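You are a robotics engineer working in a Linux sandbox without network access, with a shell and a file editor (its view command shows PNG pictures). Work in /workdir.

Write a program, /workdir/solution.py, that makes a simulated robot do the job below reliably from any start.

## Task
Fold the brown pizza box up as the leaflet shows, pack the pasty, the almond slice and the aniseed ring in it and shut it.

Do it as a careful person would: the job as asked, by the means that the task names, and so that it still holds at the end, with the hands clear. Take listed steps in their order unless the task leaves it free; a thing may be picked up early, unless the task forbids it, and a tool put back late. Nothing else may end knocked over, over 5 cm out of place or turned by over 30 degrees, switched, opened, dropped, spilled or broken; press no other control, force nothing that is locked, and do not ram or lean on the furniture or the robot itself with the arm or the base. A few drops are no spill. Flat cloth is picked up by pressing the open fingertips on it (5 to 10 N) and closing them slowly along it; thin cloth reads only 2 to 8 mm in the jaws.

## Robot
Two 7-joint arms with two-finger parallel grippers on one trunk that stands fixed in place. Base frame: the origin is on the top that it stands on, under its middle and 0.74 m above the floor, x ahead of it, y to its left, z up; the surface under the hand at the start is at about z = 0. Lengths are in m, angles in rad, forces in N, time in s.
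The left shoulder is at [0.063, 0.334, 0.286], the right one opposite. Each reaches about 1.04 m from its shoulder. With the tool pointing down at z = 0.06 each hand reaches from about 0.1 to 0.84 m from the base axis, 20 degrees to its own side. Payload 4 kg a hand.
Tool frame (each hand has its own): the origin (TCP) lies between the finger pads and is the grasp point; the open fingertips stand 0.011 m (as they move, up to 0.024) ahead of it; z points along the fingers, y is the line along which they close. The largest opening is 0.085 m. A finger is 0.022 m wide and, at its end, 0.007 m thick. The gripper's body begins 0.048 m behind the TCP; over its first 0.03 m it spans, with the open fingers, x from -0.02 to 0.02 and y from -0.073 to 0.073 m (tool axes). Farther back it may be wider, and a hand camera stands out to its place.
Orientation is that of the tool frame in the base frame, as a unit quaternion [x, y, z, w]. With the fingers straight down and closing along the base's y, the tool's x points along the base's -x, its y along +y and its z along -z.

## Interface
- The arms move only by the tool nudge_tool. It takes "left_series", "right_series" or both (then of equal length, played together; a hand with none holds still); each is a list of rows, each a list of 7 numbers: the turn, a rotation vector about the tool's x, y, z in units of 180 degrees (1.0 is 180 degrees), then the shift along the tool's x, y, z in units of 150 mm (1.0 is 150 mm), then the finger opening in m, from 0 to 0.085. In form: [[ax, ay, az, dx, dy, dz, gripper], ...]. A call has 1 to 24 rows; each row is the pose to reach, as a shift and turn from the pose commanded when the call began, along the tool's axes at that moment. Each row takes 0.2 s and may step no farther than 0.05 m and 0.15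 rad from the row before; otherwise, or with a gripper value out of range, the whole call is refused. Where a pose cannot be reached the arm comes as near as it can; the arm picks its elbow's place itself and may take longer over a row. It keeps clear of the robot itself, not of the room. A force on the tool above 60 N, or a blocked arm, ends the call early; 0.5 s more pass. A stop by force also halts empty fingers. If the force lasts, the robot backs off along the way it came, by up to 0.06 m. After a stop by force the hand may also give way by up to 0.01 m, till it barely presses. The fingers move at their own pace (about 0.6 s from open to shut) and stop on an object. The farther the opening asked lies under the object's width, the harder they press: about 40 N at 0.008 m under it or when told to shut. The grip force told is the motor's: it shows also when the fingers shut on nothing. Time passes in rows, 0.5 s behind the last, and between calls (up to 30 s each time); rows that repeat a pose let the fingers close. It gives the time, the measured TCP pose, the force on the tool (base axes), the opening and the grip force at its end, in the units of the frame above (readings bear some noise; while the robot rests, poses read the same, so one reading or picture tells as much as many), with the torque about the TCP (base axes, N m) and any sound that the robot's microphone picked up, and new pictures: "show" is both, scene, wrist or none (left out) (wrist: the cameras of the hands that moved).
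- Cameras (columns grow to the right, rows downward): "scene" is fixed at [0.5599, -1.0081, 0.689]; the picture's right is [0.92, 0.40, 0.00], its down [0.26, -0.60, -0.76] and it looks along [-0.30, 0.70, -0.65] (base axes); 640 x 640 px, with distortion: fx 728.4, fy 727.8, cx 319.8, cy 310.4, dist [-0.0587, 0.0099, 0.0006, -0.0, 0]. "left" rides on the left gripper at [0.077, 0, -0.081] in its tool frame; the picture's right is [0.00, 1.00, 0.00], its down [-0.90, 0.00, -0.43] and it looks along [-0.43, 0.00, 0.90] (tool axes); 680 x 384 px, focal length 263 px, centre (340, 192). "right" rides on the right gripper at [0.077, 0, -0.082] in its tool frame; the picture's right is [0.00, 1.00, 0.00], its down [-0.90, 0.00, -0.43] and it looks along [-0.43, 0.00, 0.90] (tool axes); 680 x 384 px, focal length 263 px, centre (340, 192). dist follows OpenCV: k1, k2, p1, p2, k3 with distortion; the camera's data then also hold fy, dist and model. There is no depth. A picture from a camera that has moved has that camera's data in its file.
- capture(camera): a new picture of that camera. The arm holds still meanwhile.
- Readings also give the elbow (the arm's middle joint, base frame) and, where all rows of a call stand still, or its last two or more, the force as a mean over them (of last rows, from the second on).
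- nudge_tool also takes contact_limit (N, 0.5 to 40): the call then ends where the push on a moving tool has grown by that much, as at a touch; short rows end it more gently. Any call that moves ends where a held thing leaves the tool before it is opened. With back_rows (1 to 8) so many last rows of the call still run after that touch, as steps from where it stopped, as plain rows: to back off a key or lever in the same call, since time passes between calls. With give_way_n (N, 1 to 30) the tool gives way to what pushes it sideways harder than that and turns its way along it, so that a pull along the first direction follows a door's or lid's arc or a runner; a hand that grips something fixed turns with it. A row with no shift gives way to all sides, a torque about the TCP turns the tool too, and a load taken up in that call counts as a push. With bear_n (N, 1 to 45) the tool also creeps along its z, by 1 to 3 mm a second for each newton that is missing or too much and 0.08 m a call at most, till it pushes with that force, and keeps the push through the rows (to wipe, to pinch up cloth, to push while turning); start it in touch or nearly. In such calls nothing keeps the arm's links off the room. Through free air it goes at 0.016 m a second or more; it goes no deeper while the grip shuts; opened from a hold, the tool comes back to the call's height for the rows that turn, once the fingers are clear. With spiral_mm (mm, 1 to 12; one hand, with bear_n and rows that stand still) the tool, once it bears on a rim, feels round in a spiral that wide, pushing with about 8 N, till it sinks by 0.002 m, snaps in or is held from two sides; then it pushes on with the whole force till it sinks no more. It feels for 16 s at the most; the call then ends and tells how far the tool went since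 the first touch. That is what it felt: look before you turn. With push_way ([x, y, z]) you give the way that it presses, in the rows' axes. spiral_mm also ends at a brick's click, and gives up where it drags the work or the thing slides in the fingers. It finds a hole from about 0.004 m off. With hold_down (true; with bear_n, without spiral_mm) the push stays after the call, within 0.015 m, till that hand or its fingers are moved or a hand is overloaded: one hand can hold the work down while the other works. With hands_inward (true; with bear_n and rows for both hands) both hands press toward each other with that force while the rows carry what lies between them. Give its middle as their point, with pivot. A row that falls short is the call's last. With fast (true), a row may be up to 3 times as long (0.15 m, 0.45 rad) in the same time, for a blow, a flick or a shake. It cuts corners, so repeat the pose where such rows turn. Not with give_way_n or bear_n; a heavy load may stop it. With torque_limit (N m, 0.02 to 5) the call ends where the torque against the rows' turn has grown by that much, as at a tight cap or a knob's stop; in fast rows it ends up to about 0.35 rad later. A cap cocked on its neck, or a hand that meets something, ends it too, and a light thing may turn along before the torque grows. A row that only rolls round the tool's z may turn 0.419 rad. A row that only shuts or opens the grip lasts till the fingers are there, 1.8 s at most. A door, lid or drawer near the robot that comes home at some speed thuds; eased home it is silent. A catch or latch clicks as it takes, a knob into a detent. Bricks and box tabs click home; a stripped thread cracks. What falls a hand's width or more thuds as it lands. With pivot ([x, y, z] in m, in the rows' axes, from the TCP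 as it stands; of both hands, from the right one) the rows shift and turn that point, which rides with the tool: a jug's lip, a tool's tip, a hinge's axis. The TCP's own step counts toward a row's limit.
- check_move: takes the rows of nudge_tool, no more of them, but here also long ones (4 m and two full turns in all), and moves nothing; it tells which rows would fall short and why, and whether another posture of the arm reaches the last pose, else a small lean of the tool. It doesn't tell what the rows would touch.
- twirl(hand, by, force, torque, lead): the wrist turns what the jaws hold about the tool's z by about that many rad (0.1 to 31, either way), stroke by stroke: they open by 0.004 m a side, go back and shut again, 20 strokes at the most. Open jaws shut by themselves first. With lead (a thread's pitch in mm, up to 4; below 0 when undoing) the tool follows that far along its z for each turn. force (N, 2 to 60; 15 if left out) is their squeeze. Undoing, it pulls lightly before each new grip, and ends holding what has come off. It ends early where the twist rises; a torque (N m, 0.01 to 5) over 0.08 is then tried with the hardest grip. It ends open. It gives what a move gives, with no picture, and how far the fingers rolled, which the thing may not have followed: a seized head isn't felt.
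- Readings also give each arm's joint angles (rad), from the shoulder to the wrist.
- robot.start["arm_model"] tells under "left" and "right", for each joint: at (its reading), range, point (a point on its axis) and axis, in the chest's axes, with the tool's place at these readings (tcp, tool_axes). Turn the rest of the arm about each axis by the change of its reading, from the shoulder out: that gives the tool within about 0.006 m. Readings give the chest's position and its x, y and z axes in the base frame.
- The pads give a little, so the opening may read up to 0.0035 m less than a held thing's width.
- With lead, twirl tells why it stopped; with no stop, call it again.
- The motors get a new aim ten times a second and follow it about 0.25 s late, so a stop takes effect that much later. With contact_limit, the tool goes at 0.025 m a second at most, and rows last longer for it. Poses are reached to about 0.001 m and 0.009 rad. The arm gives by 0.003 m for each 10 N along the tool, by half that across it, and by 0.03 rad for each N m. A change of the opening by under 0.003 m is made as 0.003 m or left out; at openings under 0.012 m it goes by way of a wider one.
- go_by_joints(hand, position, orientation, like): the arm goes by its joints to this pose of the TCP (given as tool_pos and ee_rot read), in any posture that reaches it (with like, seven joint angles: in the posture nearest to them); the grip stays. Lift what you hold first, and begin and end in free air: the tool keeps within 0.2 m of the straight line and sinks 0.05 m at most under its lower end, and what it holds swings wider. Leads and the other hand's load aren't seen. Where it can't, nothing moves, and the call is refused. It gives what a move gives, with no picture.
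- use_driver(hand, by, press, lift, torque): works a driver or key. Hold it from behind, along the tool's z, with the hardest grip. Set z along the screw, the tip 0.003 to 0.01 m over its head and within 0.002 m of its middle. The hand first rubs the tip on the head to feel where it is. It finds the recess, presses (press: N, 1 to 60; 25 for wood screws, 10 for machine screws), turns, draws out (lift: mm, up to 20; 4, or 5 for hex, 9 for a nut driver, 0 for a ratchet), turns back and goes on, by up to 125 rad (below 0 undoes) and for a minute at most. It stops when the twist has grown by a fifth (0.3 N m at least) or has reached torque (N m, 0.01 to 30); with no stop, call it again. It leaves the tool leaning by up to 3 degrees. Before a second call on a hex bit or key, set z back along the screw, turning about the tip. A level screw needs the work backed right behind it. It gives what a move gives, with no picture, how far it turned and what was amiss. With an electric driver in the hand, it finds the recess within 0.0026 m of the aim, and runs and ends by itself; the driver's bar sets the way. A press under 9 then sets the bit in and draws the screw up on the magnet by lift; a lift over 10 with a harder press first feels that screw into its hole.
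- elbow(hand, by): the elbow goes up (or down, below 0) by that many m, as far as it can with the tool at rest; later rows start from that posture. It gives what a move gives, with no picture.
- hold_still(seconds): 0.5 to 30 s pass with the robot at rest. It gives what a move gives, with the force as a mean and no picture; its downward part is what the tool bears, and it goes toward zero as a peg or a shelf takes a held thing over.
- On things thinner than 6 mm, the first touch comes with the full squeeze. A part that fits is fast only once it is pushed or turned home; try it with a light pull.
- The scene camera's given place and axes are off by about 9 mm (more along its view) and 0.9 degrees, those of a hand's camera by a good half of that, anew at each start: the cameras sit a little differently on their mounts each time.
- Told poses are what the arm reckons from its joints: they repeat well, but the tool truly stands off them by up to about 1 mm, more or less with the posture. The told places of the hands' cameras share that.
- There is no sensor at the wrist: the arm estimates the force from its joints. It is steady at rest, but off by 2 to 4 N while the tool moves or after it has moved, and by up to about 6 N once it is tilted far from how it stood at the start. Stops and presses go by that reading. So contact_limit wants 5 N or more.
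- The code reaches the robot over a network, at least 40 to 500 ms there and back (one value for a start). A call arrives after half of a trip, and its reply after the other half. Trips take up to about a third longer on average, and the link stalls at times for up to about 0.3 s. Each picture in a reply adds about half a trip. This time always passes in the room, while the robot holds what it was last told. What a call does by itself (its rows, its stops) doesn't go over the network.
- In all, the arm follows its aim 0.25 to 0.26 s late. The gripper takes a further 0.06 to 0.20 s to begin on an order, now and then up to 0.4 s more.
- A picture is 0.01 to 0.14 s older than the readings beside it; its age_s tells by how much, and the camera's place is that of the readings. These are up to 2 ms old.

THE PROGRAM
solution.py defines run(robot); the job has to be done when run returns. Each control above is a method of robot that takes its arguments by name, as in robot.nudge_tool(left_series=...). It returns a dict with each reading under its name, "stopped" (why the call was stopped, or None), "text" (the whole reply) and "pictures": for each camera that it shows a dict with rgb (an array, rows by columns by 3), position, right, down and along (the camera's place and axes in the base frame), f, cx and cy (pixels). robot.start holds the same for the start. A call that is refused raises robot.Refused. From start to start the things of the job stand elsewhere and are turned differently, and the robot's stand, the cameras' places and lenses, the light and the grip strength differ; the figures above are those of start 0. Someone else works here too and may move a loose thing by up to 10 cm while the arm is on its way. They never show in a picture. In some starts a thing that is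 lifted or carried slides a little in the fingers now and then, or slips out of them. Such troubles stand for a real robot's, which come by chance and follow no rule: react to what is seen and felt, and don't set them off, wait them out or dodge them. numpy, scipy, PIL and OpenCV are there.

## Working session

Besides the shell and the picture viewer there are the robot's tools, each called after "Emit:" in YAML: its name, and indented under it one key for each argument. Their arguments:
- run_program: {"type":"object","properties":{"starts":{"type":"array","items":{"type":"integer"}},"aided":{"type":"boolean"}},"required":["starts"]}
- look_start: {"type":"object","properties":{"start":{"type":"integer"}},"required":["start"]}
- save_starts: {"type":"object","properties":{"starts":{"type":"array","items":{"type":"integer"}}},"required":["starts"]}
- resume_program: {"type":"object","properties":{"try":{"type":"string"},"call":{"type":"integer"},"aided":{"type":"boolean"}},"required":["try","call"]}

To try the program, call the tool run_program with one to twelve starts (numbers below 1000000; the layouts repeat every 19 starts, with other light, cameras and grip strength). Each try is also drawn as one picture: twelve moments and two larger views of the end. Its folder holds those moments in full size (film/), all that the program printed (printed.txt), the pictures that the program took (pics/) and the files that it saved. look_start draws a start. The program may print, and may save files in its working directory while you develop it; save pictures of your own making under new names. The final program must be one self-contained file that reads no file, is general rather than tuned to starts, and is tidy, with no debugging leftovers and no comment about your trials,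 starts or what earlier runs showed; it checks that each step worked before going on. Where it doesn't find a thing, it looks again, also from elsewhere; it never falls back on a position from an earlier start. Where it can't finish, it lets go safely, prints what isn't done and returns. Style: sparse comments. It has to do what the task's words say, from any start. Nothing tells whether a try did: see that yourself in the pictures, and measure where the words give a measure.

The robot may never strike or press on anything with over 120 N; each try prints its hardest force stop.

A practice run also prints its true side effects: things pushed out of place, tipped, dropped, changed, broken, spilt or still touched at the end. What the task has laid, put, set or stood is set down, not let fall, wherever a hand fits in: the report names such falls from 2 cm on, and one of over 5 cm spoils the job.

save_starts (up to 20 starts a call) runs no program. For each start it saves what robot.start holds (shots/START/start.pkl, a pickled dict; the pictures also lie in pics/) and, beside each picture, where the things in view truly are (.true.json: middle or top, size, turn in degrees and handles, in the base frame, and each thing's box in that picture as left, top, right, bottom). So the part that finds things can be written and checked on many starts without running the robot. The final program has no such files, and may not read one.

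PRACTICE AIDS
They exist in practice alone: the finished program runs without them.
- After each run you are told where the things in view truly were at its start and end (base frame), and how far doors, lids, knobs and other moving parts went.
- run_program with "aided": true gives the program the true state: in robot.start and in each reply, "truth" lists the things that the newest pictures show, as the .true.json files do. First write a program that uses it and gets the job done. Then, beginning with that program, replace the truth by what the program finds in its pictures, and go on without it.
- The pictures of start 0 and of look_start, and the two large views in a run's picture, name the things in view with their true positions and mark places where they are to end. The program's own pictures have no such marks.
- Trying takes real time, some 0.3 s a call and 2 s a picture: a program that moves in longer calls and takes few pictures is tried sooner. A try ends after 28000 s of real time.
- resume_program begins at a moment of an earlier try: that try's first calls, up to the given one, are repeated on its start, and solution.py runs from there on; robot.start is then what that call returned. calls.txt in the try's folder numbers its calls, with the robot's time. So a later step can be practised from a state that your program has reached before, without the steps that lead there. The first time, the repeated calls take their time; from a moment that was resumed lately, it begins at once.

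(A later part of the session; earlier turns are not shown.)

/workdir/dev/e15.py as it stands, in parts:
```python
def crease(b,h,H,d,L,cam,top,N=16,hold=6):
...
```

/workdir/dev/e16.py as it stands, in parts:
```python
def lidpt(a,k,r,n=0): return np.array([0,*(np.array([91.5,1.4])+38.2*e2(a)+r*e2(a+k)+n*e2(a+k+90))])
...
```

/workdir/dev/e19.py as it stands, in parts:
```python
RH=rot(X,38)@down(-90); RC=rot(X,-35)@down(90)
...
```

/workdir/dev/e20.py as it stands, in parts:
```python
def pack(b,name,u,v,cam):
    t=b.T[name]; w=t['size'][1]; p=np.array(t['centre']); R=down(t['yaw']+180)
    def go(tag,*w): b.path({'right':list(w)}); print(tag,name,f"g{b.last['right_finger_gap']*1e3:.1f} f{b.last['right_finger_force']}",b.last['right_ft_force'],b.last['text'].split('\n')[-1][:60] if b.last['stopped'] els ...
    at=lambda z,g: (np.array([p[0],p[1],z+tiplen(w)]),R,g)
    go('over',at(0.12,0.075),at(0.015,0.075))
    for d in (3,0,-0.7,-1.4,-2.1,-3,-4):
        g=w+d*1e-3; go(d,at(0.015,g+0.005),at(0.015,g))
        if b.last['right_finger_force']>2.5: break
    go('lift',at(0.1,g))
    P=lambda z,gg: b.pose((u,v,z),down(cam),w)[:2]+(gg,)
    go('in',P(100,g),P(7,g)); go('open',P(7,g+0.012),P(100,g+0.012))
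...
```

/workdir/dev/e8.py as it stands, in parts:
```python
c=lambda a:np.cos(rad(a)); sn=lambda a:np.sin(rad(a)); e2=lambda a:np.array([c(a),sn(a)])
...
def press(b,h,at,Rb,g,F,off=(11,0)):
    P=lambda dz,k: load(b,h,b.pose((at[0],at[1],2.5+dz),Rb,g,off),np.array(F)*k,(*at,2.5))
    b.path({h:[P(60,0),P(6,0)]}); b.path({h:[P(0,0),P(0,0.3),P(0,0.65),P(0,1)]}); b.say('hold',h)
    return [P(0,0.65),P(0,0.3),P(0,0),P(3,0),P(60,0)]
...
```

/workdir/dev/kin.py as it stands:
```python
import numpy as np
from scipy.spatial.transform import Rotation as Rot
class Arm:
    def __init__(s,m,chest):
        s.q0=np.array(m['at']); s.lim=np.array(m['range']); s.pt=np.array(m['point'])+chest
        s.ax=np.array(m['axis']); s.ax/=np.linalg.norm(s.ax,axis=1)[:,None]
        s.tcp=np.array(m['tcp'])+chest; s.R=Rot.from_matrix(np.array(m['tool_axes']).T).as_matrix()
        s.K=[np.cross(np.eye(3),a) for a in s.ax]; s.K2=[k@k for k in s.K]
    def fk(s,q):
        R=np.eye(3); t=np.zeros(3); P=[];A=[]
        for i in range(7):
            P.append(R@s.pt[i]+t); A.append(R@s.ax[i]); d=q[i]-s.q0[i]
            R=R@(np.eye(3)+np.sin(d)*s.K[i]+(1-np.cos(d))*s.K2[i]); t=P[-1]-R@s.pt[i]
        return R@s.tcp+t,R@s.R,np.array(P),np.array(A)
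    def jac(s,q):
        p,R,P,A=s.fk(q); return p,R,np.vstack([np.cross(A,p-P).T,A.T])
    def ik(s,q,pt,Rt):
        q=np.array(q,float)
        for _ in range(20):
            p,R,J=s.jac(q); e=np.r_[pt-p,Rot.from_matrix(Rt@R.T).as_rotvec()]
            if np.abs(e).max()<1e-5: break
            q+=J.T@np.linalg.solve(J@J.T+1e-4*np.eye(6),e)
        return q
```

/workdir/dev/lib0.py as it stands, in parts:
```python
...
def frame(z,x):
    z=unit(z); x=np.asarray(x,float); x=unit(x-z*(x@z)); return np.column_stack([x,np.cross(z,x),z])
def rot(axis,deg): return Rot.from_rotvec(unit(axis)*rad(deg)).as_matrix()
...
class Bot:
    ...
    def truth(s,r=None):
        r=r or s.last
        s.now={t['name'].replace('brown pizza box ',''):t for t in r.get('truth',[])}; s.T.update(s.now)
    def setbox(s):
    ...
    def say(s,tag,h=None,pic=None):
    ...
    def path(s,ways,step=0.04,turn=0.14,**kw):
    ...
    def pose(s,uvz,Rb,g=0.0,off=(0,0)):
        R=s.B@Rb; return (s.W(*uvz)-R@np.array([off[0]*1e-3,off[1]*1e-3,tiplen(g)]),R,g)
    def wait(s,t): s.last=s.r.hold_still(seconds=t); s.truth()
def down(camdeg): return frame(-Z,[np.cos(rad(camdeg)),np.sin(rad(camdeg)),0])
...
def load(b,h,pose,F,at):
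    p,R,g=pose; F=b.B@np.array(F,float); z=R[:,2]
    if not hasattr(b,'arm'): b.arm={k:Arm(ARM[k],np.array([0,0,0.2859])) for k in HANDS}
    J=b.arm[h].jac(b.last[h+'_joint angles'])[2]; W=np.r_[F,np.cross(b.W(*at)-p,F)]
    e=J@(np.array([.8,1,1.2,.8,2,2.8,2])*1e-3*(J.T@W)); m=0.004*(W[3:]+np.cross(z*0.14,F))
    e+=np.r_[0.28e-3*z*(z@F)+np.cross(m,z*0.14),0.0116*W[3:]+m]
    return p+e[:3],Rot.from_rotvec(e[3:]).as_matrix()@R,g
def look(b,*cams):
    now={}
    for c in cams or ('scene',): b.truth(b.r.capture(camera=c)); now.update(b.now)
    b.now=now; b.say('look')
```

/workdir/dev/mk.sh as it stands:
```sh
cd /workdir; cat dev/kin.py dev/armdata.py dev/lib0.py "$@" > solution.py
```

Emit:
resume_program:
  try: "028_start1"
  call: 119
  aided: true

```text
start 1: the program ran to its end; ended at 349 s after 71 calls; force stops 0; side effects: none; picture: runs/029_start1/film.png
truly, at the start (base frame, m): brown pizza box middle [0.345, -0.419, 0.002], turned 17.0 degrees; pasty middle [0.609, -0.513, 0.023], turned 137.0 degrees; brown pizza box inside top [0.344, -0.417, 0.003], turned 17.0 degrees; almond slice middle [0.553, -0.574, 0.023], turned 137.0 degrees; aniseed ring middle [0.495, -0.637, 0.022], turned 137.0 degrees; brown pizza box inner wall middle [0.391, -0.567, 0.002], turned to 0.0 degrees (shut 90.0, open 0.0); baking board middle [0.553, -0.574, 0.006], turned 137.0 degrees; brown pizza box wall top middle [0.384, -0.546, 0.002], turned to 0.0 degrees (shut 90.0, open 0.0); brown pizza box right front ear middle [0.478, -0.494, 0.002], turned to 0.0 degrees (shut 90.0, open 0.0); brown pizza box front wall middle [0.377, -0.525, 0.002], turned to -0.0 degrees (shut 90.0, open 0.0); brown pizza box lid flap middle [0.251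, -0.116, 0.002], turned to 0.0 degrees (shut 90.0, open 0.0); brown pizza box right lid wing middle [0.372, -0.181, 0.002], turned to 0.0 degrees (shut 90.0, open 0.0); brown pizza box leaflet middle [0.563, -0.186, 0.133], turned -50.0 degrees; brown pizza box left front ear middle [0.277, -0.557, 0.002], turned to 0.0 degrees (shut 90.0, open 0.0); brown pizza box right side middle [0.446, -0.387, 0.002], turned to 0.0 degrees (shut 90.0, open 0.0); brown pizza box lid middle [0.28, -0.212, 0.002], turned to 0.0 degrees (shut 90.0, open 0.0)
truly, at the end (base frame, m): brown pizza box middle [0.346, -0.43, 0.002], turned 17.0 degrees; pasty middle [0.387, -0.433, 0.014], turned 107.0 degrees; brown pizza box inside top [0.346, -0.429, 0.003], turned 17.0 degrees; almond slice middle [0.32, -0.475, 0.014], turned 107.0 degrees; aniseed ring middle [0.305, -0.406, 0.013], turned 107.0 degrees; brown pizza box left back ear middle [0.258, -0.363, 0.02], turned to 85.0 degrees (shut 90.0, open 0.0); brown pizza box left side middle [0.264, -0.456, 0.021], turned to 90.7 degrees (shut 90.0, open 0.0); brown pizza box left lid wing middle [0.214, -0.311, 0.093], turned to 49.7 degrees (shut 90.0, open 0.0); brown pizza box lid middle [0.299, -0.275, 0.086], turned to 61.1 degrees (shut 90.0, open 0.0); brown pizza box lid flap middle [0.293, -0.257, 0.169], turned to 99.1 degrees (shut 90.0, open 0.0); brown pizza box back wall middle [0.314, -0.325, 0.004], turned to 6.4 degrees (shut 90.0, open 0.0); brown pizza box right back ear middle [0.382, -0.326, 0.02], turned to 87.1 degrees (shut 90.0, open 0.0); brown pizza box wall top middle [0.372, -0.515, 0.039], turned to 93.7 degrees (shut 90.0, open 0.0); brown pizza box right side middle [0.429, -0.405, 0.021], turned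 to 90.5 degrees (shut 90.0, open 0.0); brown pizza box inner wall middle [0.371, -0.511, 0.02], turned to 85.2 degrees (shut 90.0, open 0.0); brown pizza box front wall middle [0.373, -0.518, 0.021], turned to 89.2 degrees (shut 90.0, open 0.0)
truly, parts that move: brown pizza box inner wall turns from 90 (shut) to 0 (open) degrees: 0 at the start, 0 to 85.2 on the way, 85.2 at the end; brown pizza box wall top turns from 90 (shut) to 0 (open) degrees: 0 at the start, 0 to 93.9 on the way, 93.7 at the end; brown pizza box right front ear turns from 90 (shut) to 0 (open) degrees: 0 at the start, 0 to 0 on the way, 0 at the end; brown pizza box front wall turns from 90 (shut) to 0 (open) degrees: -0 at the start, -0 to 89.2 on the way, 89.2 at the end; brown pizza box lid flap turns from 90 (shut) to 0 (open) degrees: 0 at the start, 0 to 167.9 on the way, 99.1 at the end; brown pizza box right lid wing turns from 90 (shut) to 0 (open) degrees: 0 at the start, 0 to 94.1 on the way, 49.4 at the end; brown pizza box left front ear turns from 90 (shut) to 0 (open) degrees: 0 at the start, 0 to 0 on the way, 0 at the end; brown pizza box right side turns from 90 (shut) to 0 (open) degrees: 0 at the start, 0 to 90.6 on the way, 90.5 at the end

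254s pre:  box[0.4 0.3 4. ] y17.0 t2 | l tip[  0.9 305.7   2.9] F[ 0.1 13.4  3.2] g52.4
256s lift: flap=48 box[0.4 0.3 4. ] y17.0 t2 | l tip[  0.4 295.8  24.3] F[-0.5 14.   6.4] g52.4
260s 85: flap=86 box[ 0.1 -0.7  4. ] y17.0 t2 | l tip[  0.2 279.6  25.2] F[-1.7  4.6  1.9] g51.2
262s top: flap=166 box[ 0.1 -0.7  4. ] y17.0 t2 | l tip[  0.1 257.    6.9] F[0.2 0.8 4.7] g50.8
270s off: flap=99 box[ 0.1 -0.7  4. ] y17.0 t2 | l tip[  0.1 298.3  72.1] F[-0.2  0.7  0.6] g50.4
272s look: lid=6 box[-0.8 -3.6  2. ] y17.0 t0
278s hold: wt=94 fw=89 box[ 0.1 -0.1  2. ] y17.0 t0 | r tip[ -0.1 -35.2   9.1] F[ 0.7  1.3 22.9] g60.8
278s look:  box[ 0.1 -0.1  2. ] y17.0 t0
283s eng0: lid=18 box[-0.1  0.1  2. ] y17.0 t0 | l tip[ -0.9 286.1  45.3] F[-1.8 -1.   1.9] g0.0
286s eng: bw=14 lid=67 box[-0.1  0.1  2. ] y17.0 t0 | l tip[  0.5 157.9 116.7] F[-0.6  1.   0.3] g0.0
286s look:  box[-0.1  0.1  2. ] y17.0 t0
288s eng: lid=112 box[-0.1  0.1  2. ] y17.0 t0 | l tip[ -0.3  38.5 123.6] F[-1.1  2.6  0.5] g0.0
295s look:  box[-0.1  0.1  2. ] y17.0 t0
297s back: lid=61 box[-0.1  0.1  2. ] y17.0 t0 | l tip[  1.  231.5 129.2] F[-1.7 -0.7 -0.2] g0.0
297s look:  box[-0.1  0.1  2. ] y17.0 t0
299s away: bw=6 box[-0.1  0.1  2. ] y17.0 t0 | l tip[  0.4 300.1 200. ] F[ 0.1  0.3 -1. ] g0.0
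302s look:  box[-0.1  0.1  2. ] y17.0 t0
over pasty g75.7 f0.1 [-0.2, 0.5, -0.1] 
3 pasty g40.4 f0.1 [0.0, 0.4, -0.2] 
0 pasty g36.8 f1.0 [0.1, -0.1, -0.4] 
-0.7 pasty g36.8 f0.2 [0.0, -0.1, -0.4] 
-1.4 pasty g36.4 f1.6 [0.1, 0.1, -0.1] 
-2.1 pasty g36.0 f3.5 [0.0, -0.1, -0.4] 
lift pasty g36.0 f3.1 [0.0, -0.5, -0.6] 
in pasty g36.0 f2.9 [0.5, 0.7, -0.3] 
open pasty g46.8 f0.0 [1.6, 0.3, 0.1] 
over almond slice g74.7 f0.0 [0.0, 0.3, -0.3] 
3 almond slice g40.8 f0.1 [0.0, 0.2, 0.0] 
0 almond slice g38.0 f0.6 [-0.3, 0.0, 0.2] 
-0.7 almond slice g37.6 f2.4 [-0.2, 0.1, 0.2] 
-1.4 almond slice g37.6 f3.3 [-0.2, 0.1, 0.1] 
lift almond slice g37.6 f2.9 [0.2, -0.6, -0.6] 
in almond slice g37.6 f3.0 [-0.3, 0.4, 0.8] 
open almond slice g48.4 f0.0 [1.1, 0.3, 0.7] 
over aniseed ring g75.1 f0.1 [-1.2, 0.1, -0.4] 
3 aniseed ring g54.3 f0.0 [-1.5, 0.1, -0.3] 
0 aniseed ring g51.2 f0.1 [-1.5, 0.1, -0.3] 
-0.7 aniseed ring g50.8 f0.6 [-1.6, 0.2, 0.3] 
-1.4 aniseed ring g50.4 f1.4 [-1.2, 0.3, 0.1] 
-2.1 aniseed ring g50.1 f3.3 [-0.9, 0.0, 0.2] 
lift aniseed ring g50.1 f3.0 [-0.3, 0.5, -0.4] 
in aniseed ring g50.1 f3.4 [0.1, 0.1, 0.8] 
open aniseed ring g60.8 f0.0 [0.7, 0.5, -0.7] 
348s look:  box[-0.1  0.4  2. ] y17.0 t0
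```

```bash
cd /workdir
cat > dev/e21.py <<'E'
def raise_lid(b,end,hold,top):
    def go(tag,*w): b.path({'left':list(w)}); b.say(tag,'left')
    T=lambda v,z: b.pose((0,v,z),RC,0,(-11,0))
    C=lambda a,k,r,F=0: load(b,'left',b.pose(lidpt(a,k,r,-1.4),RC,0,(-11,0)),(0,*F*e2(a+100)),lidpt(a,k,r))
    E=lambda a,k: b.pose(lidpt(a,k,end,-1.4)+RC[:,2]*23,RC,0,(-11,0))
    L=lambda v,z: b.pose((0,end+v,z),RC,0,(11,0))
    go('eng0',L(177,90),L(177,90),L(162,2),L(132,2),E(3,9),E(8,14),E(12,24),E(12,46)); look(b)
    go('down',C(12,48,130),C(12,48,70),C(12,48,25)); look(b,'scene','right')
    go('up1',C(20,50,22,3),C(35,48,20,5),C(50,45,20,5)); look(b,'scene','right')
    go('up2',C(65,43,20,5),C(78,42,20,5),C(top,40,20,5)); look(b,'scene','right')
    if hold: b.wait(hold)
    go('back',C(70,35,20),C(50,30,20),C(30,25,20),T(175,40),T(260,140)); look(b,'scene','right')
def carry(b):
    a0,k0=b.T['back wall']['now'],b.T['lid']['now']
    RR={'left':rot(X,-35)@rot(Y,10)@down(180),'right':rot(X,25)@rot(Y,-10)@down(0)}; S={'left':1,'right':-1}
    def G(h,a,k,w,F=0,du=0,dv=0,dz=0):
        at=lidpt(a,k,135,24*sn(w))+X*S[h]*(83.4+27*c(w)+du)+Y*dv+Z*dz
        return load(b,h,b.pose(at+RR[h][:,2]*8,RR[h],0,(11,0)),(-S[h]*F,0,0),at)
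    def go(tag,*w): b.path({h:[G(h,*x) for x in w] for h in HANDS}); b.say(tag,HANDS)
    go('pre',(a0,k0,45,0,15,0,70),(a0,k0,45,0,15)); look(b,'scene')
    go('tuck',(a0,k0,50),(a0,k0,70,3),(a0,k0,85,6),(a0,k0,96,8)); look(b,'scene')
    go('c1',*[(a0+(75-a0)*t,k0+(45-k0)*t,96,8) for t in (.33,.66,1)]); look(b,'scene')
    go('c2',(83,50,96,8),(90,55,96,8)); look(b,'scene')
    go('c3',(90,65,96,8,0,-2)); go('c4',(90,75,96,8,0,-3)); look(b,'scene')
    go('rel',(90,75,90,4,0,-3),(90,75,80,0,0,-3),(90,75,80,0,15,-3,40)); b.wait(3); look(b,'scene')
    C2=lambda a,k,F=0: load(b,'left',b.pose(lidpt(a,k,128,-1.4),RC,0,(11,0)),(0,0,-F),lidpt(a,k,128))
    b.path({'right':[b.pose((-100,-120,150),RR['right'],0)]})
    b.path({'left':[C2(90,60),C2(90,75),C2(90,82)]}); b.say('82','left'); look(b)
    b.path({'left':[C2(90,90,2),C2(90,90,10)]}); b.say('90','left'); b.wait(6); look(b)
    b.path({'left':[C2(90,90),C2(90,80),b.pose((0,0,130),RC,0)]}); look(b); b.wait(20); look(b,'scene','left','right')
def run(robot):
    b=Bot(robot); look(b); b.setbox()
    def go(tag,*w): b.path({'left':list(w)}); b.say(tag,'left')
    b.path({'left':[b.pose((0,150,100),rot(X,-20)@down(90),0.05),b.pose((0,320,100),down(180),0.05)]})
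    up=press(b,'right',(0,-50),RH,0.06,(0,0,-25)); look(b); b.setbox()
    RR=rot(X,-5)@down(180); off=(0,25*np.sign(RR[1,1]))
    P=lambda at,F=(0,0): load(b,'left',b.pose(at,RR,0.05,off),(0,*F),at)
    go('pre',P((0,346,70)),P((0,342,8)),P((0,340,0),(0,-2)),P((0,333,0),(0,-2)),P((0,332,0),(-7,-1)))
    A=lambda a,k,N=7: P(lidpt(a,k,202,0)-Z*1.4,-N*e2(a+k)+e2(a+k+90))
    go('lift',*[A(a,k) for a,k in ((1,1),(3,3),(6,6),(10,12),(12,20),(13,28))])
    go('off',A(10,20),A(5,12),A(1,7),A(1,7,0),P((0,340,30)),P((0,340,90)))
    raise_lid(b,202,0,90)
    I=lambda a,k,r,n=1.4,F=0: load(b,'left',b.pose(lidpt(a,k,r,n),RC,0,(11,0)),(0,0,-F),lidpt(a,k,r,n))
    a0,k0=b.T['back wall']['now'],b.T['lid']['now']
    go('over',I(30,10,230),I(a0,k0,230,0),I(a0,k0,230,25),I(a0,k0,180,25))
    go('down',*[I(a0*t,k0*t,180) for t in (1,.8,.6,.4,.2,.1)]); b.wait(2)
    go('up',*[I(a,a/4,180) for a in (10,20,30)]); look(b)
    b.path({'right':up+[b.pose((0,60,110),RH,0.06),b.pose((0,190,90),RH,0.06)]}); look(b); b.setbox()
    up=press(b,'right',(0,195),RH,0.06,(0,0,-42)); look(b,'scene','left'); b.setbox()
    go('go',b.pose((60,290,110),down(90),0.05))
    crease(b,'left',(82,270),(1,0),28.5,90,100,hold=0.5); look(b); b.setbox()
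    crease(b,'left',(-82,270),(-1,0),28.5,90,100,hold=0.5); look(b); b.setbox()
    crease(b,'left',(0,302.7),(0,1),29,180,160)
    b.path({'right':up+[b.pose((0,60,90),RH,0.06)]}); look(b); b.setbox()
    up=press(b,'right',(0,-50),RH,0.06,(0,0,-25)); look(b); b.setbox()
    raise_lid(b,173,6,88)
    go('away',b.pose((60,300,200),RC,0))
    b.path({'right':up+[b.pose((0,-100,130),down(-90),0.075)]}); look(b); b.setbox()
    pack(b,'pasty',38,-15,-90); pack(b,'almond slice',-38,-40,-90); pack(b,'aniseed ring',-33,28,-90); look(b,'scene','right'); b.setbox()
    b.path({'right':[b.pose((-120,0,170),rot(X,25)@down(0),0)]})
    carry(b)
E
sed -i 's/for d in (3,0,-0.7,-1.4,-2.1,-3,-4)/for d in (-1.4,-2.1,-3,-4)/' dev/e20.py
sed -i 's/^        print(f"{s.last\[.t.\]:.0f}s {tag}: {t}",\*ex)/        if tag!="look" or t[0]!=" ": print(f"{s.last['"'t'"']:.0f}s {tag}: {t}",*ex)/' dev/lib0.py; grep -n 'tag!=' dev/lib0.py
sh dev/mk.sh dev/e3.py dev/e8.py dev/e10.py dev/e12.py dev/e15.py dev/e16.py dev/e19.py dev/e20.py dev/e21.py
```

```text
43:        if tag!="look" or t[0]!=" ": print(f"{s.last['t']:.0f}s {tag}: {t}",*ex)
```

Emit:
resume_program:
  try: "022_start1"
  call: 94
  aided: true

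```text
start 1: the program crashed; ended at 195 s after 11 calls; force stops 1, the hardest at 67 N; side effects: bake box is still touched; bake box flap is still touched; picture: runs/030_start1/film.png
truly, at the start (base frame, m): brown pizza box middle [0.345, -0.419, 0.002], turned 17.0 degrees; pasty middle [0.609, -0.513, 0.023], turned 137.0 degrees; brown pizza box inside top [0.344, -0.417, 0.003], turned 17.0 degrees; almond slice middle [0.553, -0.574, 0.023], turned 137.0 degrees; aniseed ring middle [0.495, -0.637, 0.022], turned 137.0 degrees; brown pizza box inner wall middle [0.391, -0.567, 0.002], turned to 0.0 degrees (shut 90.0, open 0.0); baking board middle [0.553, -0.574, 0.006], turned 137.0 degrees; brown pizza box wall top middle [0.384, -0.546, 0.002], turned to 0.0 degrees (shut 90.0, open 0.0); brown pizza box right front ear middle [0.478, -0.494, 0.002], turned to 0.0 degrees (shut 90.0, open 0.0); brown pizza box front wall middle [0.377, -0.525, 0.002], turned to -0.0 degrees (shut 90.0, open 0.0); brown pizza box lid flap middle [0.251, -0.116, 0.002], turned to 0.0 degrees (shut 90.0, open 0.0); brown pizza box right lid wing middle [0.372, -0.181, 0.002], turned to 0.0 degrees (shut 90.0, open 0.0); brown pizza box leaflet middle [0.563, -0.186, 0.133], turned -50.0 degrees; brown pizza box left front ear middle [0.277, -0.557, 0.002], turned to 0.0 degrees (shut 90.0, open 0.0); brown pizza box right side middle [0.446, -0.387, 0.002], turned to 0.0 degrees (shut 90.0, open 0.0); brown pizza box lid middle [0.28, -0.212, 0.002], turned to 0.0 degrees (shut 90.0, open 0.0)
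truly, at the end (base frame, m): brown pizza box middle [0.357, -0.453, 0.002], turned 17.0 degrees; pasty middle [0.609, -0.513, 0.023], turned 137.0 degrees; brown pizza box inside top [0.357, -0.451, 0.003], turned 17.0 degrees; almond slice middle [0.553, -0.574, 0.023], turned 137.0 degrees; aniseed ring middle [0.495, -0.637, 0.022], turned 137.0 degrees; brown pizza box lid middle [0.304, -0.284, 0.076], turned to 54.0 degrees (shut 90.0, open 0.0); brown pizza box wall top middle [0.384, -0.537, 0.039], turned to 93.8 degrees (shut 90.0, open 0.0); brown pizza box front wall middle [0.385, -0.54, 0.021], turned to 89.2 degrees (shut 90.0, open 0.0); brown pizza box lid flap middle [0.288, -0.231, 0.161], turned to -5.9 degrees (shut 90.0, open 0.0); brown pizza box left side middle [0.275, -0.479, 0.021], turned to 90.7 degrees (shut 90.0, open 0.0); brown pizza box right side middle [0.44, -0.427, 0.021], turned to 90.6 degrees (shut 90.0, open 0.0); brown pizza box left lid wing middle [0.212, -0.312, 0.079], turned to 0.0 degrees (shut 90.0, open 0.0); brown pizza box right lid wing middle [0.396, -0.254, 0.079], turned to -0.0 degrees (shut 90.0, open 0.0); brown pizza box back wall middle [0.324, -0.347, 0.003], turned to 3.2 degrees (shut 90.0, open 0.0); brown pizza box left back ear middle [0.269, -0.386, 0.02], turned to 84.9 degrees (shut 90.0, open 0.0); brown pizza box right back ear middle [0.392, -0.348, 0.02], turned to 87.0 degrees (shut 90.0, open 0.0)
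truly, parts that move: brown pizza box inner wall turns from 90 (shut) to 0 (open) degrees: 0 at the start, 0 to 85.1 on the way, 85.1 at the end; brown pizza box wall top turns from 90 (shut) to 0 (open) degrees: 0 at the start, 0 to 93.9 on the way, 93.8 at the end; brown pizza box right front ear turns from 90 (shut) to 0 (open) degrees: 0 at the start, 0 to 0 on the way, 0 at the end; brown pizza box front wall turns from 90 (shut) to 0 (open) degrees: -0 at the start, -0 to 89.2 on the way, 89.2 at the end; brown pizza box lid flap turns from 90 (shut) to 0 (open) degrees: 0 at the start, -5.9 to 2.7 on the way, -5.9 at the end; brown pizza box right lid wing turns from 90 (shut) to 0 (open) degrees: 0 at the start, 0 to 0 on the way, -0 at the end; brown pizza box left front ear turns from 90 (shut) to 0 (open) degrees: 0 at the start, 0 to 0 on the way, 0 at the end; brown pizza box right side turns from 90 (shut) to 0 (open) degrees: 0 at the start, 0 to 90.6 on the way, 90.6 at the end
172s look: iw=85 wt=94 fw=89 rbe=87 lbe=85 rs=91 ls=91 box[-0.4  0.1  2. ] y17.0 t0
180s hold:  box[-0.4  0.1  2. ] y17.0 t0 | r tip[  0.2 -40.8   8.9] F[ 0.2  2.6 25.3] g61.2
182s pre:  box[-0.4  0.1  2. ] y17.0 t0 | l tip[  0.6 306.8   2.8] F[-0.1  8.   4.4] g51.2
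184s lift: lid=34 flap=3 box[-0.4  0.1  1. ] y17.0 t0 | l tip[  0.  255.1 142.2] F[0.9 6.3 1.5] g50.4
186s off: lid=8 box[ 0.6 -0.2  2. ] y17.0 t0 | l tip[  0.4 314.6  92.4] F[-0.4 -0.7 -0.8] g50.1
192s eng0: lid=36 box[ 0.3 -1.1  2. ] y17.0 t0 | l tip[  0.6 233.5 154.5] F[ 0.6  0.9 -1.1] g0.0
195s STOP: bw=3 lid=54 flap=-6 box[  2.3 -31.1   2. ] y17.0 t0 | l tip[  2.5 151.7  61.9] F[-1.3  2.5  4. ] g0.0 stops so far: 1, the hardest at 67 N stopped in row 6 (left hand): the force on the tool passed its limit at 67 N (the readings are from after the stop); the commanded pose is now the measured one
Traceback (most recent call last):
  File "solution.py", line 402, in run
    raise_lid(b,202,0,90)
    ~~~~~~~~~^^^^^^^^^^^^
  File "solution.py", line 368, in raise_lid
    go('down',C(12,48,130),C(12,48,70),C(12,48,25)); look(b,'scene','right')
    ~~^^^^^^^^^^^^^^^^^^^^^^^^^^^^^^^^^^^^^^^^^^^^^
  File "solution.py", line 362, in go
    def go(tag,*w): b.path({'left':list(w)}); b.say(tag,'left')
                    ~~~~~~^^^^^^^^^^^^^^^^^^
  File "solution.py", line 90, in path
    if s.last['stopped'] and 'held thing left' not in s.last['text'] and 'contact_limit' not in kw: s.say('STOP',hs); raise SystemError
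                                                                                                                      ^^^^^^^^^^^^^^^^^
SystemError
```

```bash
cd /workdir; ls runs/030_start1/film | tail -2; python3 - <<'E'
import cv2,numpy as np,glob
f=sorted(glob.glob('runs/030_start1/film/*'))[-1]
i=cv2.imread(f); print(i.shape)
a=cv2.convertScaleAbs(cv2.resize(i[200:440,150:390],None,fx=3,fy=3,interpolation=cv2.INTER_CUBIC),alpha=1.9)
o=[a]
for s in (0,):
    i=cv2.imread(f'shots/{s}/pics/000_scene.png'); o.append(cv2.resize(i,(720,720)))
cv2.imwrite('pics/a.png',np.hstack(o))
E
```

```text
10_195s.png
11_195s.png
(400, 640, 3)Traceback (most recent call last):
  File "<stdin>", line 8, in <module>
    return _nx.concatenate(arrs, 1, dtype=dtype, casting=casting)
           ~~~~~~~~~~~~~~~^^^^^^^^^^^^^^^^^^^^^^^^^^^^^^^^^^^^^^^
ValueError: all the input array dimensions except for the concatenation axis must match exactly, but along dimension 0, the array at index 0 has size 600 and the array at index 1 has size 720
```

View /workdir/pics/a.png

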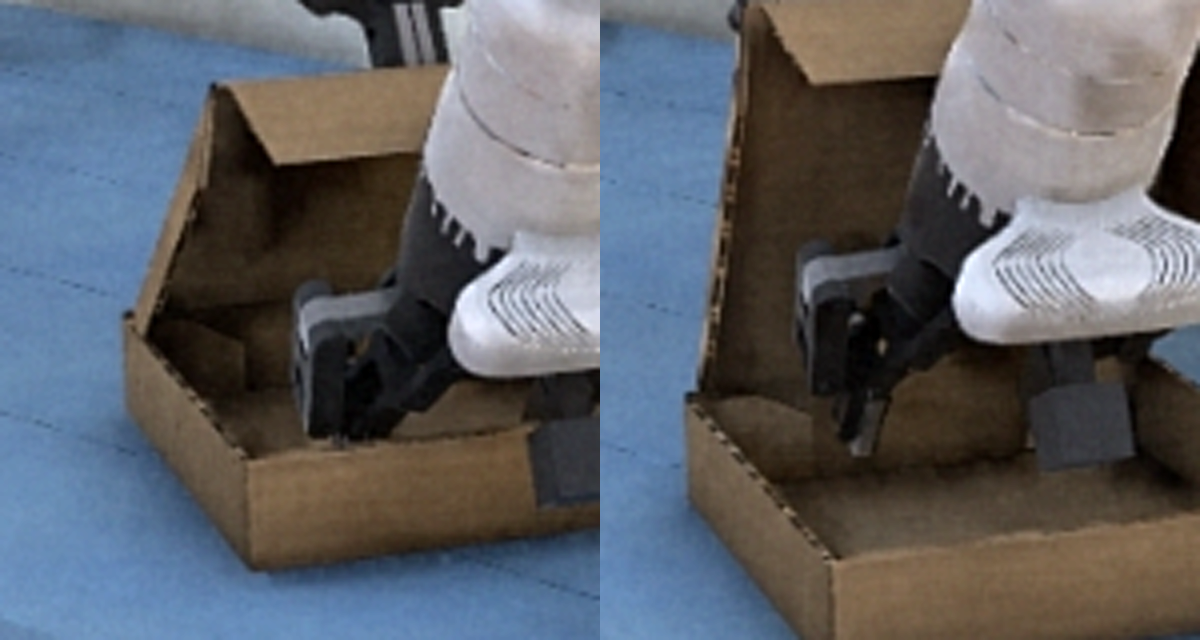

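```bash
cd /workdir; python3 - <<'E'
import cv2,numpy as np,glob
f=sorted(glob.glob('runs/030_start1/film/*'))[-1]
i=cv2.imread(f)
a=cv2.convertScaleAbs(cv2.resize(i[120:290,90:260],(600,600),interpolation=cv2.INTER_CUBIC),alpha=1.9)
i=cv2.imread(f'shots/0/pics/000_scene.png')
cv2.imwrite('pics/a.png',np.hstack([a,i[:600]]))
E
```

```text
(no output)
```

View /workdir/pics/a.png

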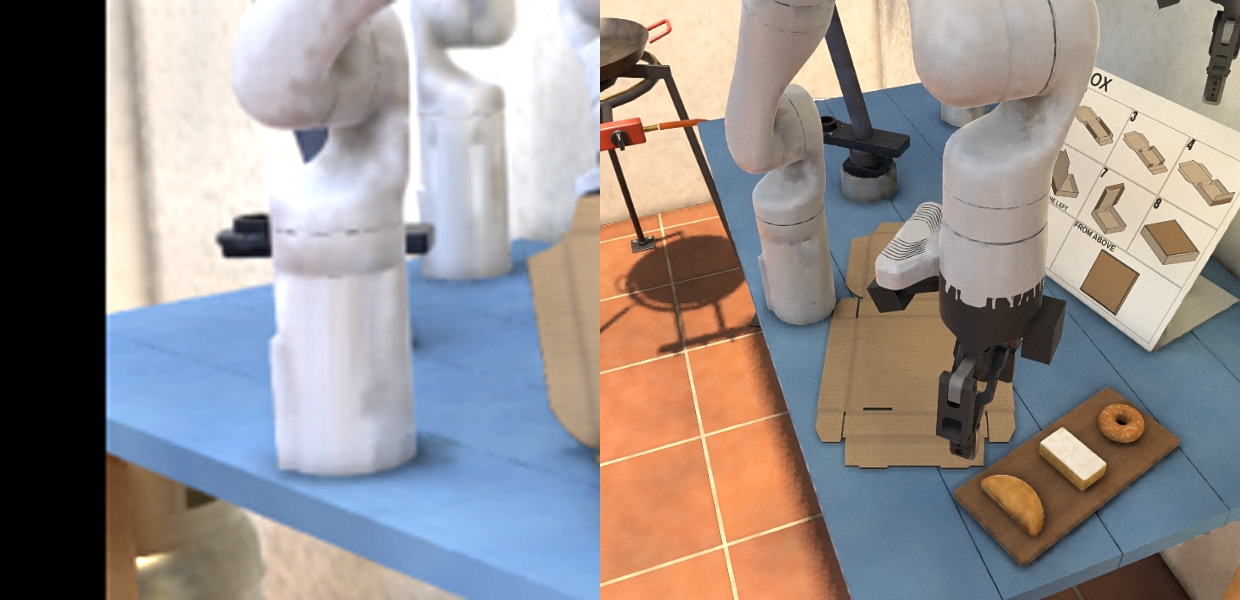

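```bash
cd /workdir
cat > dev/e22.py <<'E'
def run(robot):
    b=Bot(robot); c=robot.start['pictures']['scene']
    if abs(c['position'][0]-0.56)<0.002:
        z,x,al=[np.array(c[k]) for k in ('down','right','along')]
        p=np.array(c['position'])+al*0.6+z*0.15
        for ax,g in ((-x,0.0),(al,0.0),(al,0.06),(-al,0.085)):
            R=frame(z,ax)
            if g==0.085: b.go('right',p,frame(z,-x),g)
            b.go('right',p,R,g); b.go('right'); b.wait(1); print(b.last['right_tool_pos'],p); robot.capture(camera='scene')
        return
    R=down(-90); g=0.085
    b.path({'right':[(b.p['right']+Z*0.05,b.R['right'],g),b.pose((0,-30,120),R,g)]})
    up=press(b,'right',(0,-30),R,g,(0,0,-8),off=(0,0)); look(b)
    p0,R0=b.p['right'],b.R['right']
    for d,a in (((0.0,0.0),10),((0.03,-0.02),-10),((0.05,-0.02),-30),((0.05,-0.02),10)):
        b.go('right',p0+[*d,0],rot(Z,a)@R0,step=0.01,turn=0.05); b.truth(robot.capture(camera='scene')); b.say((d,a),'right')
E
sh dev/mk.sh dev/e3.py dev/e8.py dev/e22.py; python3 dev/maps.py
```

```text
(no output)
```

Emit:
run_program:
  starts: [0,4]
  aided: true

```text
start 0: the program ran to its end; ended at 23 s after 17 calls; force stops 0; side effects: none; picture: runs/031_start0/film.png
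truly, at the start (base frame, m): brown pizza box middle [0.263, -0.376, 0.002], turned 23.0 degrees; pasty middle [0.459, -0.542, 0.023], turned -28.0 degrees; brown pizza box inside top [0.262, -0.375, 0.003], turned 23.0 degrees; almond slice middle [0.499, -0.469, 0.023], turned -28.0 degrees; aniseed ring middle [0.539, -0.394, 0.022], turned -28.0 degrees; brown pizza box leaflet middle [0.42, -0.046, 0.133], turned -32.0 degrees; brown pizza box inner wall middle [0.324, -0.519, 0.002], turned to 0.0 degrees (shut 90.0, open 0.0); baking board middle [0.499, -0.469, 0.006], turned -28.0 degrees; brown pizza box wall top middle [0.315, -0.499, 0.002], turned to 0.0 degrees (shut 90.0, open 0.0); brown pizza box right front ear middle [0.404, -0.438, 0.002], turned to 0.0 degrees (shut 90.0, open 0.0); brown pizza box front wall middle [0.306, -0.478, 0.002], turned to -0.0 degrees (shut 90.0, open 0.0); brown pizza box left front ear middle [0.21, -0.52, 0.002], turned to 0.0 degrees (shut 90.0, open 0.0); brown pizza box right side middle [0.36, -0.335, 0.002], turned to 0.0 degrees (shut 90.0, open 0.0); brown pizza box left side middle [0.166, -0.418, 0.002], turned to 0.0 degrees (shut 90.0, open 0.0)
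truly, at the end (base frame, m): brown pizza box middle [0.263, -0.376, 0.002], turned 23.0 degrees; pasty middle [0.459, -0.542, 0.023], turned -28.0 degrees; almond slice middle [0.499, -0.469, 0.023], turned -28.0 degrees; aniseed ring middle [0.539, -0.394, 0.022], turned -28.0 degrees; brown pizza box inner wall middle [0.324, -0.519, 0.002], turned to 0.0 degrees (shut 90.0, open 0.0); brown pizza box leaflet middle [0.42, -0.046, 0.133], turned -32.0 degrees; brown pizza box wall top middle [0.315, -0.499, 0.002], turned to 0.0 degrees (shut 90.0, open 0.0); baking board middle [0.499, -0.469, 0.006], turned -28.0 degrees; brown pizza box front wall middle [0.306, -0.478, 0.002], turned to -0.0 degrees (shut 90.0, open 0.0); brown pizza box right front ear middle [0.404, -0.438, 0.002], turned to 0.0 degrees (shut 90.0, open 0.0); brown pizza box left front ear middle [0.21, -0.52, 0.002], turned to 0.0 degrees (shut 90.0, open 0.0); brown pizza box right side middle [0.36, -0.335, 0.002], turned to 0.0 degrees (shut 90.0, open 0.0); brown pizza box left side middle [0.166, -0.418, 0.002], turned to 0.0 degrees (shut 90.0, open 0.0); brown pizza box right lid wing middle [0.265, -0.137, 0.002], turned to 0.0 degrees (shut 90.0, open 0.0); brown pizza box right back ear middle [0.316, -0.234, 0.002], turned to 0.0 degrees (shut 90.0, open 0.0)
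truly, parts that move: brown pizza box inner wall turns from 90 (shut) to 0 (open) degrees: 0 at the start, 0 to 0 on the way, 0 at the end; brown pizza box wall top turns from 90 (shut) to 0 (open) degrees: 0 at the start, 0 to 0 on the way, 0 at the end; brown pizza box right front ear turns from 90 (shut) to 0 (open) degrees: 0 at the start, 0 to 0 on the way, 0 at the end; brown pizza box front wall turns from 90 (shut) to 0 (open) degrees: -0 at the start, -0 to -0 on the way, -0 at the end; brown pizza box left front ear turns from 90 (shut) to 0 (open) degrees: 0 at the start, 0 to 0 on the way, 0 at the end; brown pizza box right side turns from 90 (shut) to 0 (open) degrees: 0 at the start, 0 to 0 on the way, 0 at the end; brown pizza box left side turns from 90 (shut) to 0 (open) degrees: 0 at the start, 0 to 0 on the way, 0 at the end; brown pizza box right lid wing turns from 90 (shut) to 0 (open) degrees: 0 at the start, 0 to 0 on the way, 0 at the end
[0.4172, -0.6795, 0.1848] [ 0.4 -0.7  0.2]
[0.4174, -0.6796, 0.1855] [ 0.4 -0.7  0.2]
[0.4175, -0.6796, 0.1855] [ 0.4 -0.7  0.2]
[0.4169, -0.6794, 0.1849] [ 0.4 -0.7  0.2]

start 4: the program ran to its end; ended at 18 s after 13 calls; force stops 0; side effects: bake box is still touched; picture: runs/031_start4/film.png
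truly, at the start (base frame, m): brown pizza box middle [0.279, -0.443, 0.002], turned 69.0 degrees; pasty middle [0.542, -0.549, 0.023], turned 134.0 degrees; brown pizza box inside top [0.278, -0.442, 0.003], turned 69.0 degrees; almond slice middle [0.482, -0.607, 0.023], turned 134.0 degrees; aniseed ring middle [0.421, -0.666, 0.022], turned 134.0 degrees; baking board middle [0.482, -0.607, 0.006], turned 134.0 degrees; brown pizza box left front ear middle [0.346, -0.581, 0.002], turned to 0.0 degrees (shut 90.0, open 0.0); brown pizza box inner wall middle [0.424, -0.498, 0.002], turned to 0.0 degrees (shut 90.0, open 0.0); brown pizza box wall top middle [0.404, -0.49, 0.002], turned to 0.0 degrees (shut 90.0, open 0.0); brown pizza box front wall middle [0.383, -0.482, 0.002], turned to -0.0 degrees (shut 90.0, open 0.0); brown pizza box leaflet middle [0.562, -0.206, 0.133], turned -54.0 degrees; brown pizza box left side middle [0.242, -0.542, 0.002], turned to 0.0 degrees (shut 90.0, open 0.0); brown pizza box right front ear middle [0.421, -0.384, 0.002], turned to 0.0 degrees (shut 90.0, open 0.0); brown pizza box right side middle [0.317, -0.344, 0.002], turned to 0.0 degrees (shut 90.0, open 0.0); brown pizza box right back ear middle [0.214, -0.305, 0.002], turned to 0.0 degrees (shut 90.0, open 0.0); brown pizza box left back ear middle [0.139, -0.502, 0.002], turned to 0.0 degrees (shut 90.0, open 0.0)
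truly, at the end (base frame, m): brown pizza box middle [0.296, -0.446, 0.002], turned 65.0 degrees; pasty middle [0.543, -0.55, 0.023], turned 134.0 degrees; brown pizza box inside top [0.294, -0.445, 0.003], turned 65.0 degrees; almond slice middle [0.483, -0.608, 0.023], turned 134.0 degrees; aniseed ring middle [0.422, -0.667, 0.022], turned 134.0 degrees; brown pizza box front wall middle [0.396, -0.492, 0.002], turned to 0.0 degrees (shut 90.0, open 0.0); brown pizza box wall top middle [0.416, -0.502, 0.002], turned to 0.0 degrees (shut 90.0, open 0.0); brown pizza box inner wall middle [0.436, -0.511, 0.002], turned to -0.0 degrees (shut 90.0, open 0.0); brown pizza box right front ear middle [0.441, -0.397, 0.002], turned to 0.0 degrees (shut 90.0, open 0.0); brown pizza box left front ear middle [0.353, -0.588, 0.002], turned to 0.0 degrees (shut 90.0, open 0.0); brown pizza box right side middle [0.34, -0.35, 0.002], turned to 0.1 degrees (shut 90.0, open 0.0); brown pizza box left side middle [0.251, -0.542, 0.002], turned to 0.1 degrees (shut 90.0, open 0.0); brown pizza box back wall middle [0.195, -0.399, 0.002], turned to 0.0 degrees (shut 90.0, open 0.0); baking board middle [0.483, -0.608, 0.006], turned 134.0 degrees; brown pizza box right back ear middle [0.24, -0.304, 0.002], turned to 0.0 degrees (shut 90.0, open 0.0); brown pizza box left back ear middle [0.152, -0.495, 0.002], turned to 0.0 degrees (shut 90.0, open 0.0)
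truly, parts that move: brown pizza box left front ear turns from 90 (shut) to 0 (open) degrees: 0 at the start, 0 to 0 on the way, 0 at the end; brown pizza box inner wall turns from 90 (shut) to 0 (open) degrees: 0 at the start, 0 to 0 on the way, -0 at the end; brown pizza box wall top turns from 90 (shut) to 0 (open) degrees: 0 at the start, 0 to 0 on the way, 0 at the end; brown pizza box front wall turns from 90 (shut) to 0 (open) degrees: -0 at the start, -0 to 0.1 on the way, 0 at the end; brown pizza box left side turns from 90 (shut) to 0 (open) degrees: 0 at the start, 0 to 0.1 on the way, 0.1 at the end; brown pizza box right front ear turns from 90 (shut) to 0 (open) degrees: 0 at the start, 0 to 0 on the way, 0 at the end; brown pizza box right side turns from 90 (shut) to 0 (open) degrees: 0 at the start, 0 to 0.1 on the way, 0.1 at the end; brown pizza box right back ear turns from 90 (shut) to 0 (open) degrees: 0 at the start, 0 to 0.1 on the way, 0 at the end
8s hold:  box[-0.2  0.3  2. ] y69.0 t0 | r tip[ -0.5 -29.2   2.8] F[1.  1.  8.7] g85.7
9s ((0.0, 0.0), 10):  box[-0.2  0.3  2. ] y69.0 t0 | r tip[ -0.3 -30.4   2.8] F[ 1.5 -2.1  7.6] g85.7
11s ((0.03, -0.02), -10):  box[ -1.6 -13.    2. ] y67.0 t0 | r tip[ -7.2 -61.3   2.7] F[2.  3.2 7.5] g86.4
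14s ((0.05, -0.02), -30):  box[  2.7 -15.7   2. ] y65.0 t0 | r tip[ -1.8 -81.9   2.8] F[0.4 2.  7.7] g86.0
18s ((0.05, -0.02), 10):  box[  3.  -16.7   2. ] y65.0 t0 | r tip[ -1.6 -84.9   2.8] F[-0.2 -1.1  7.7] g85.7
```

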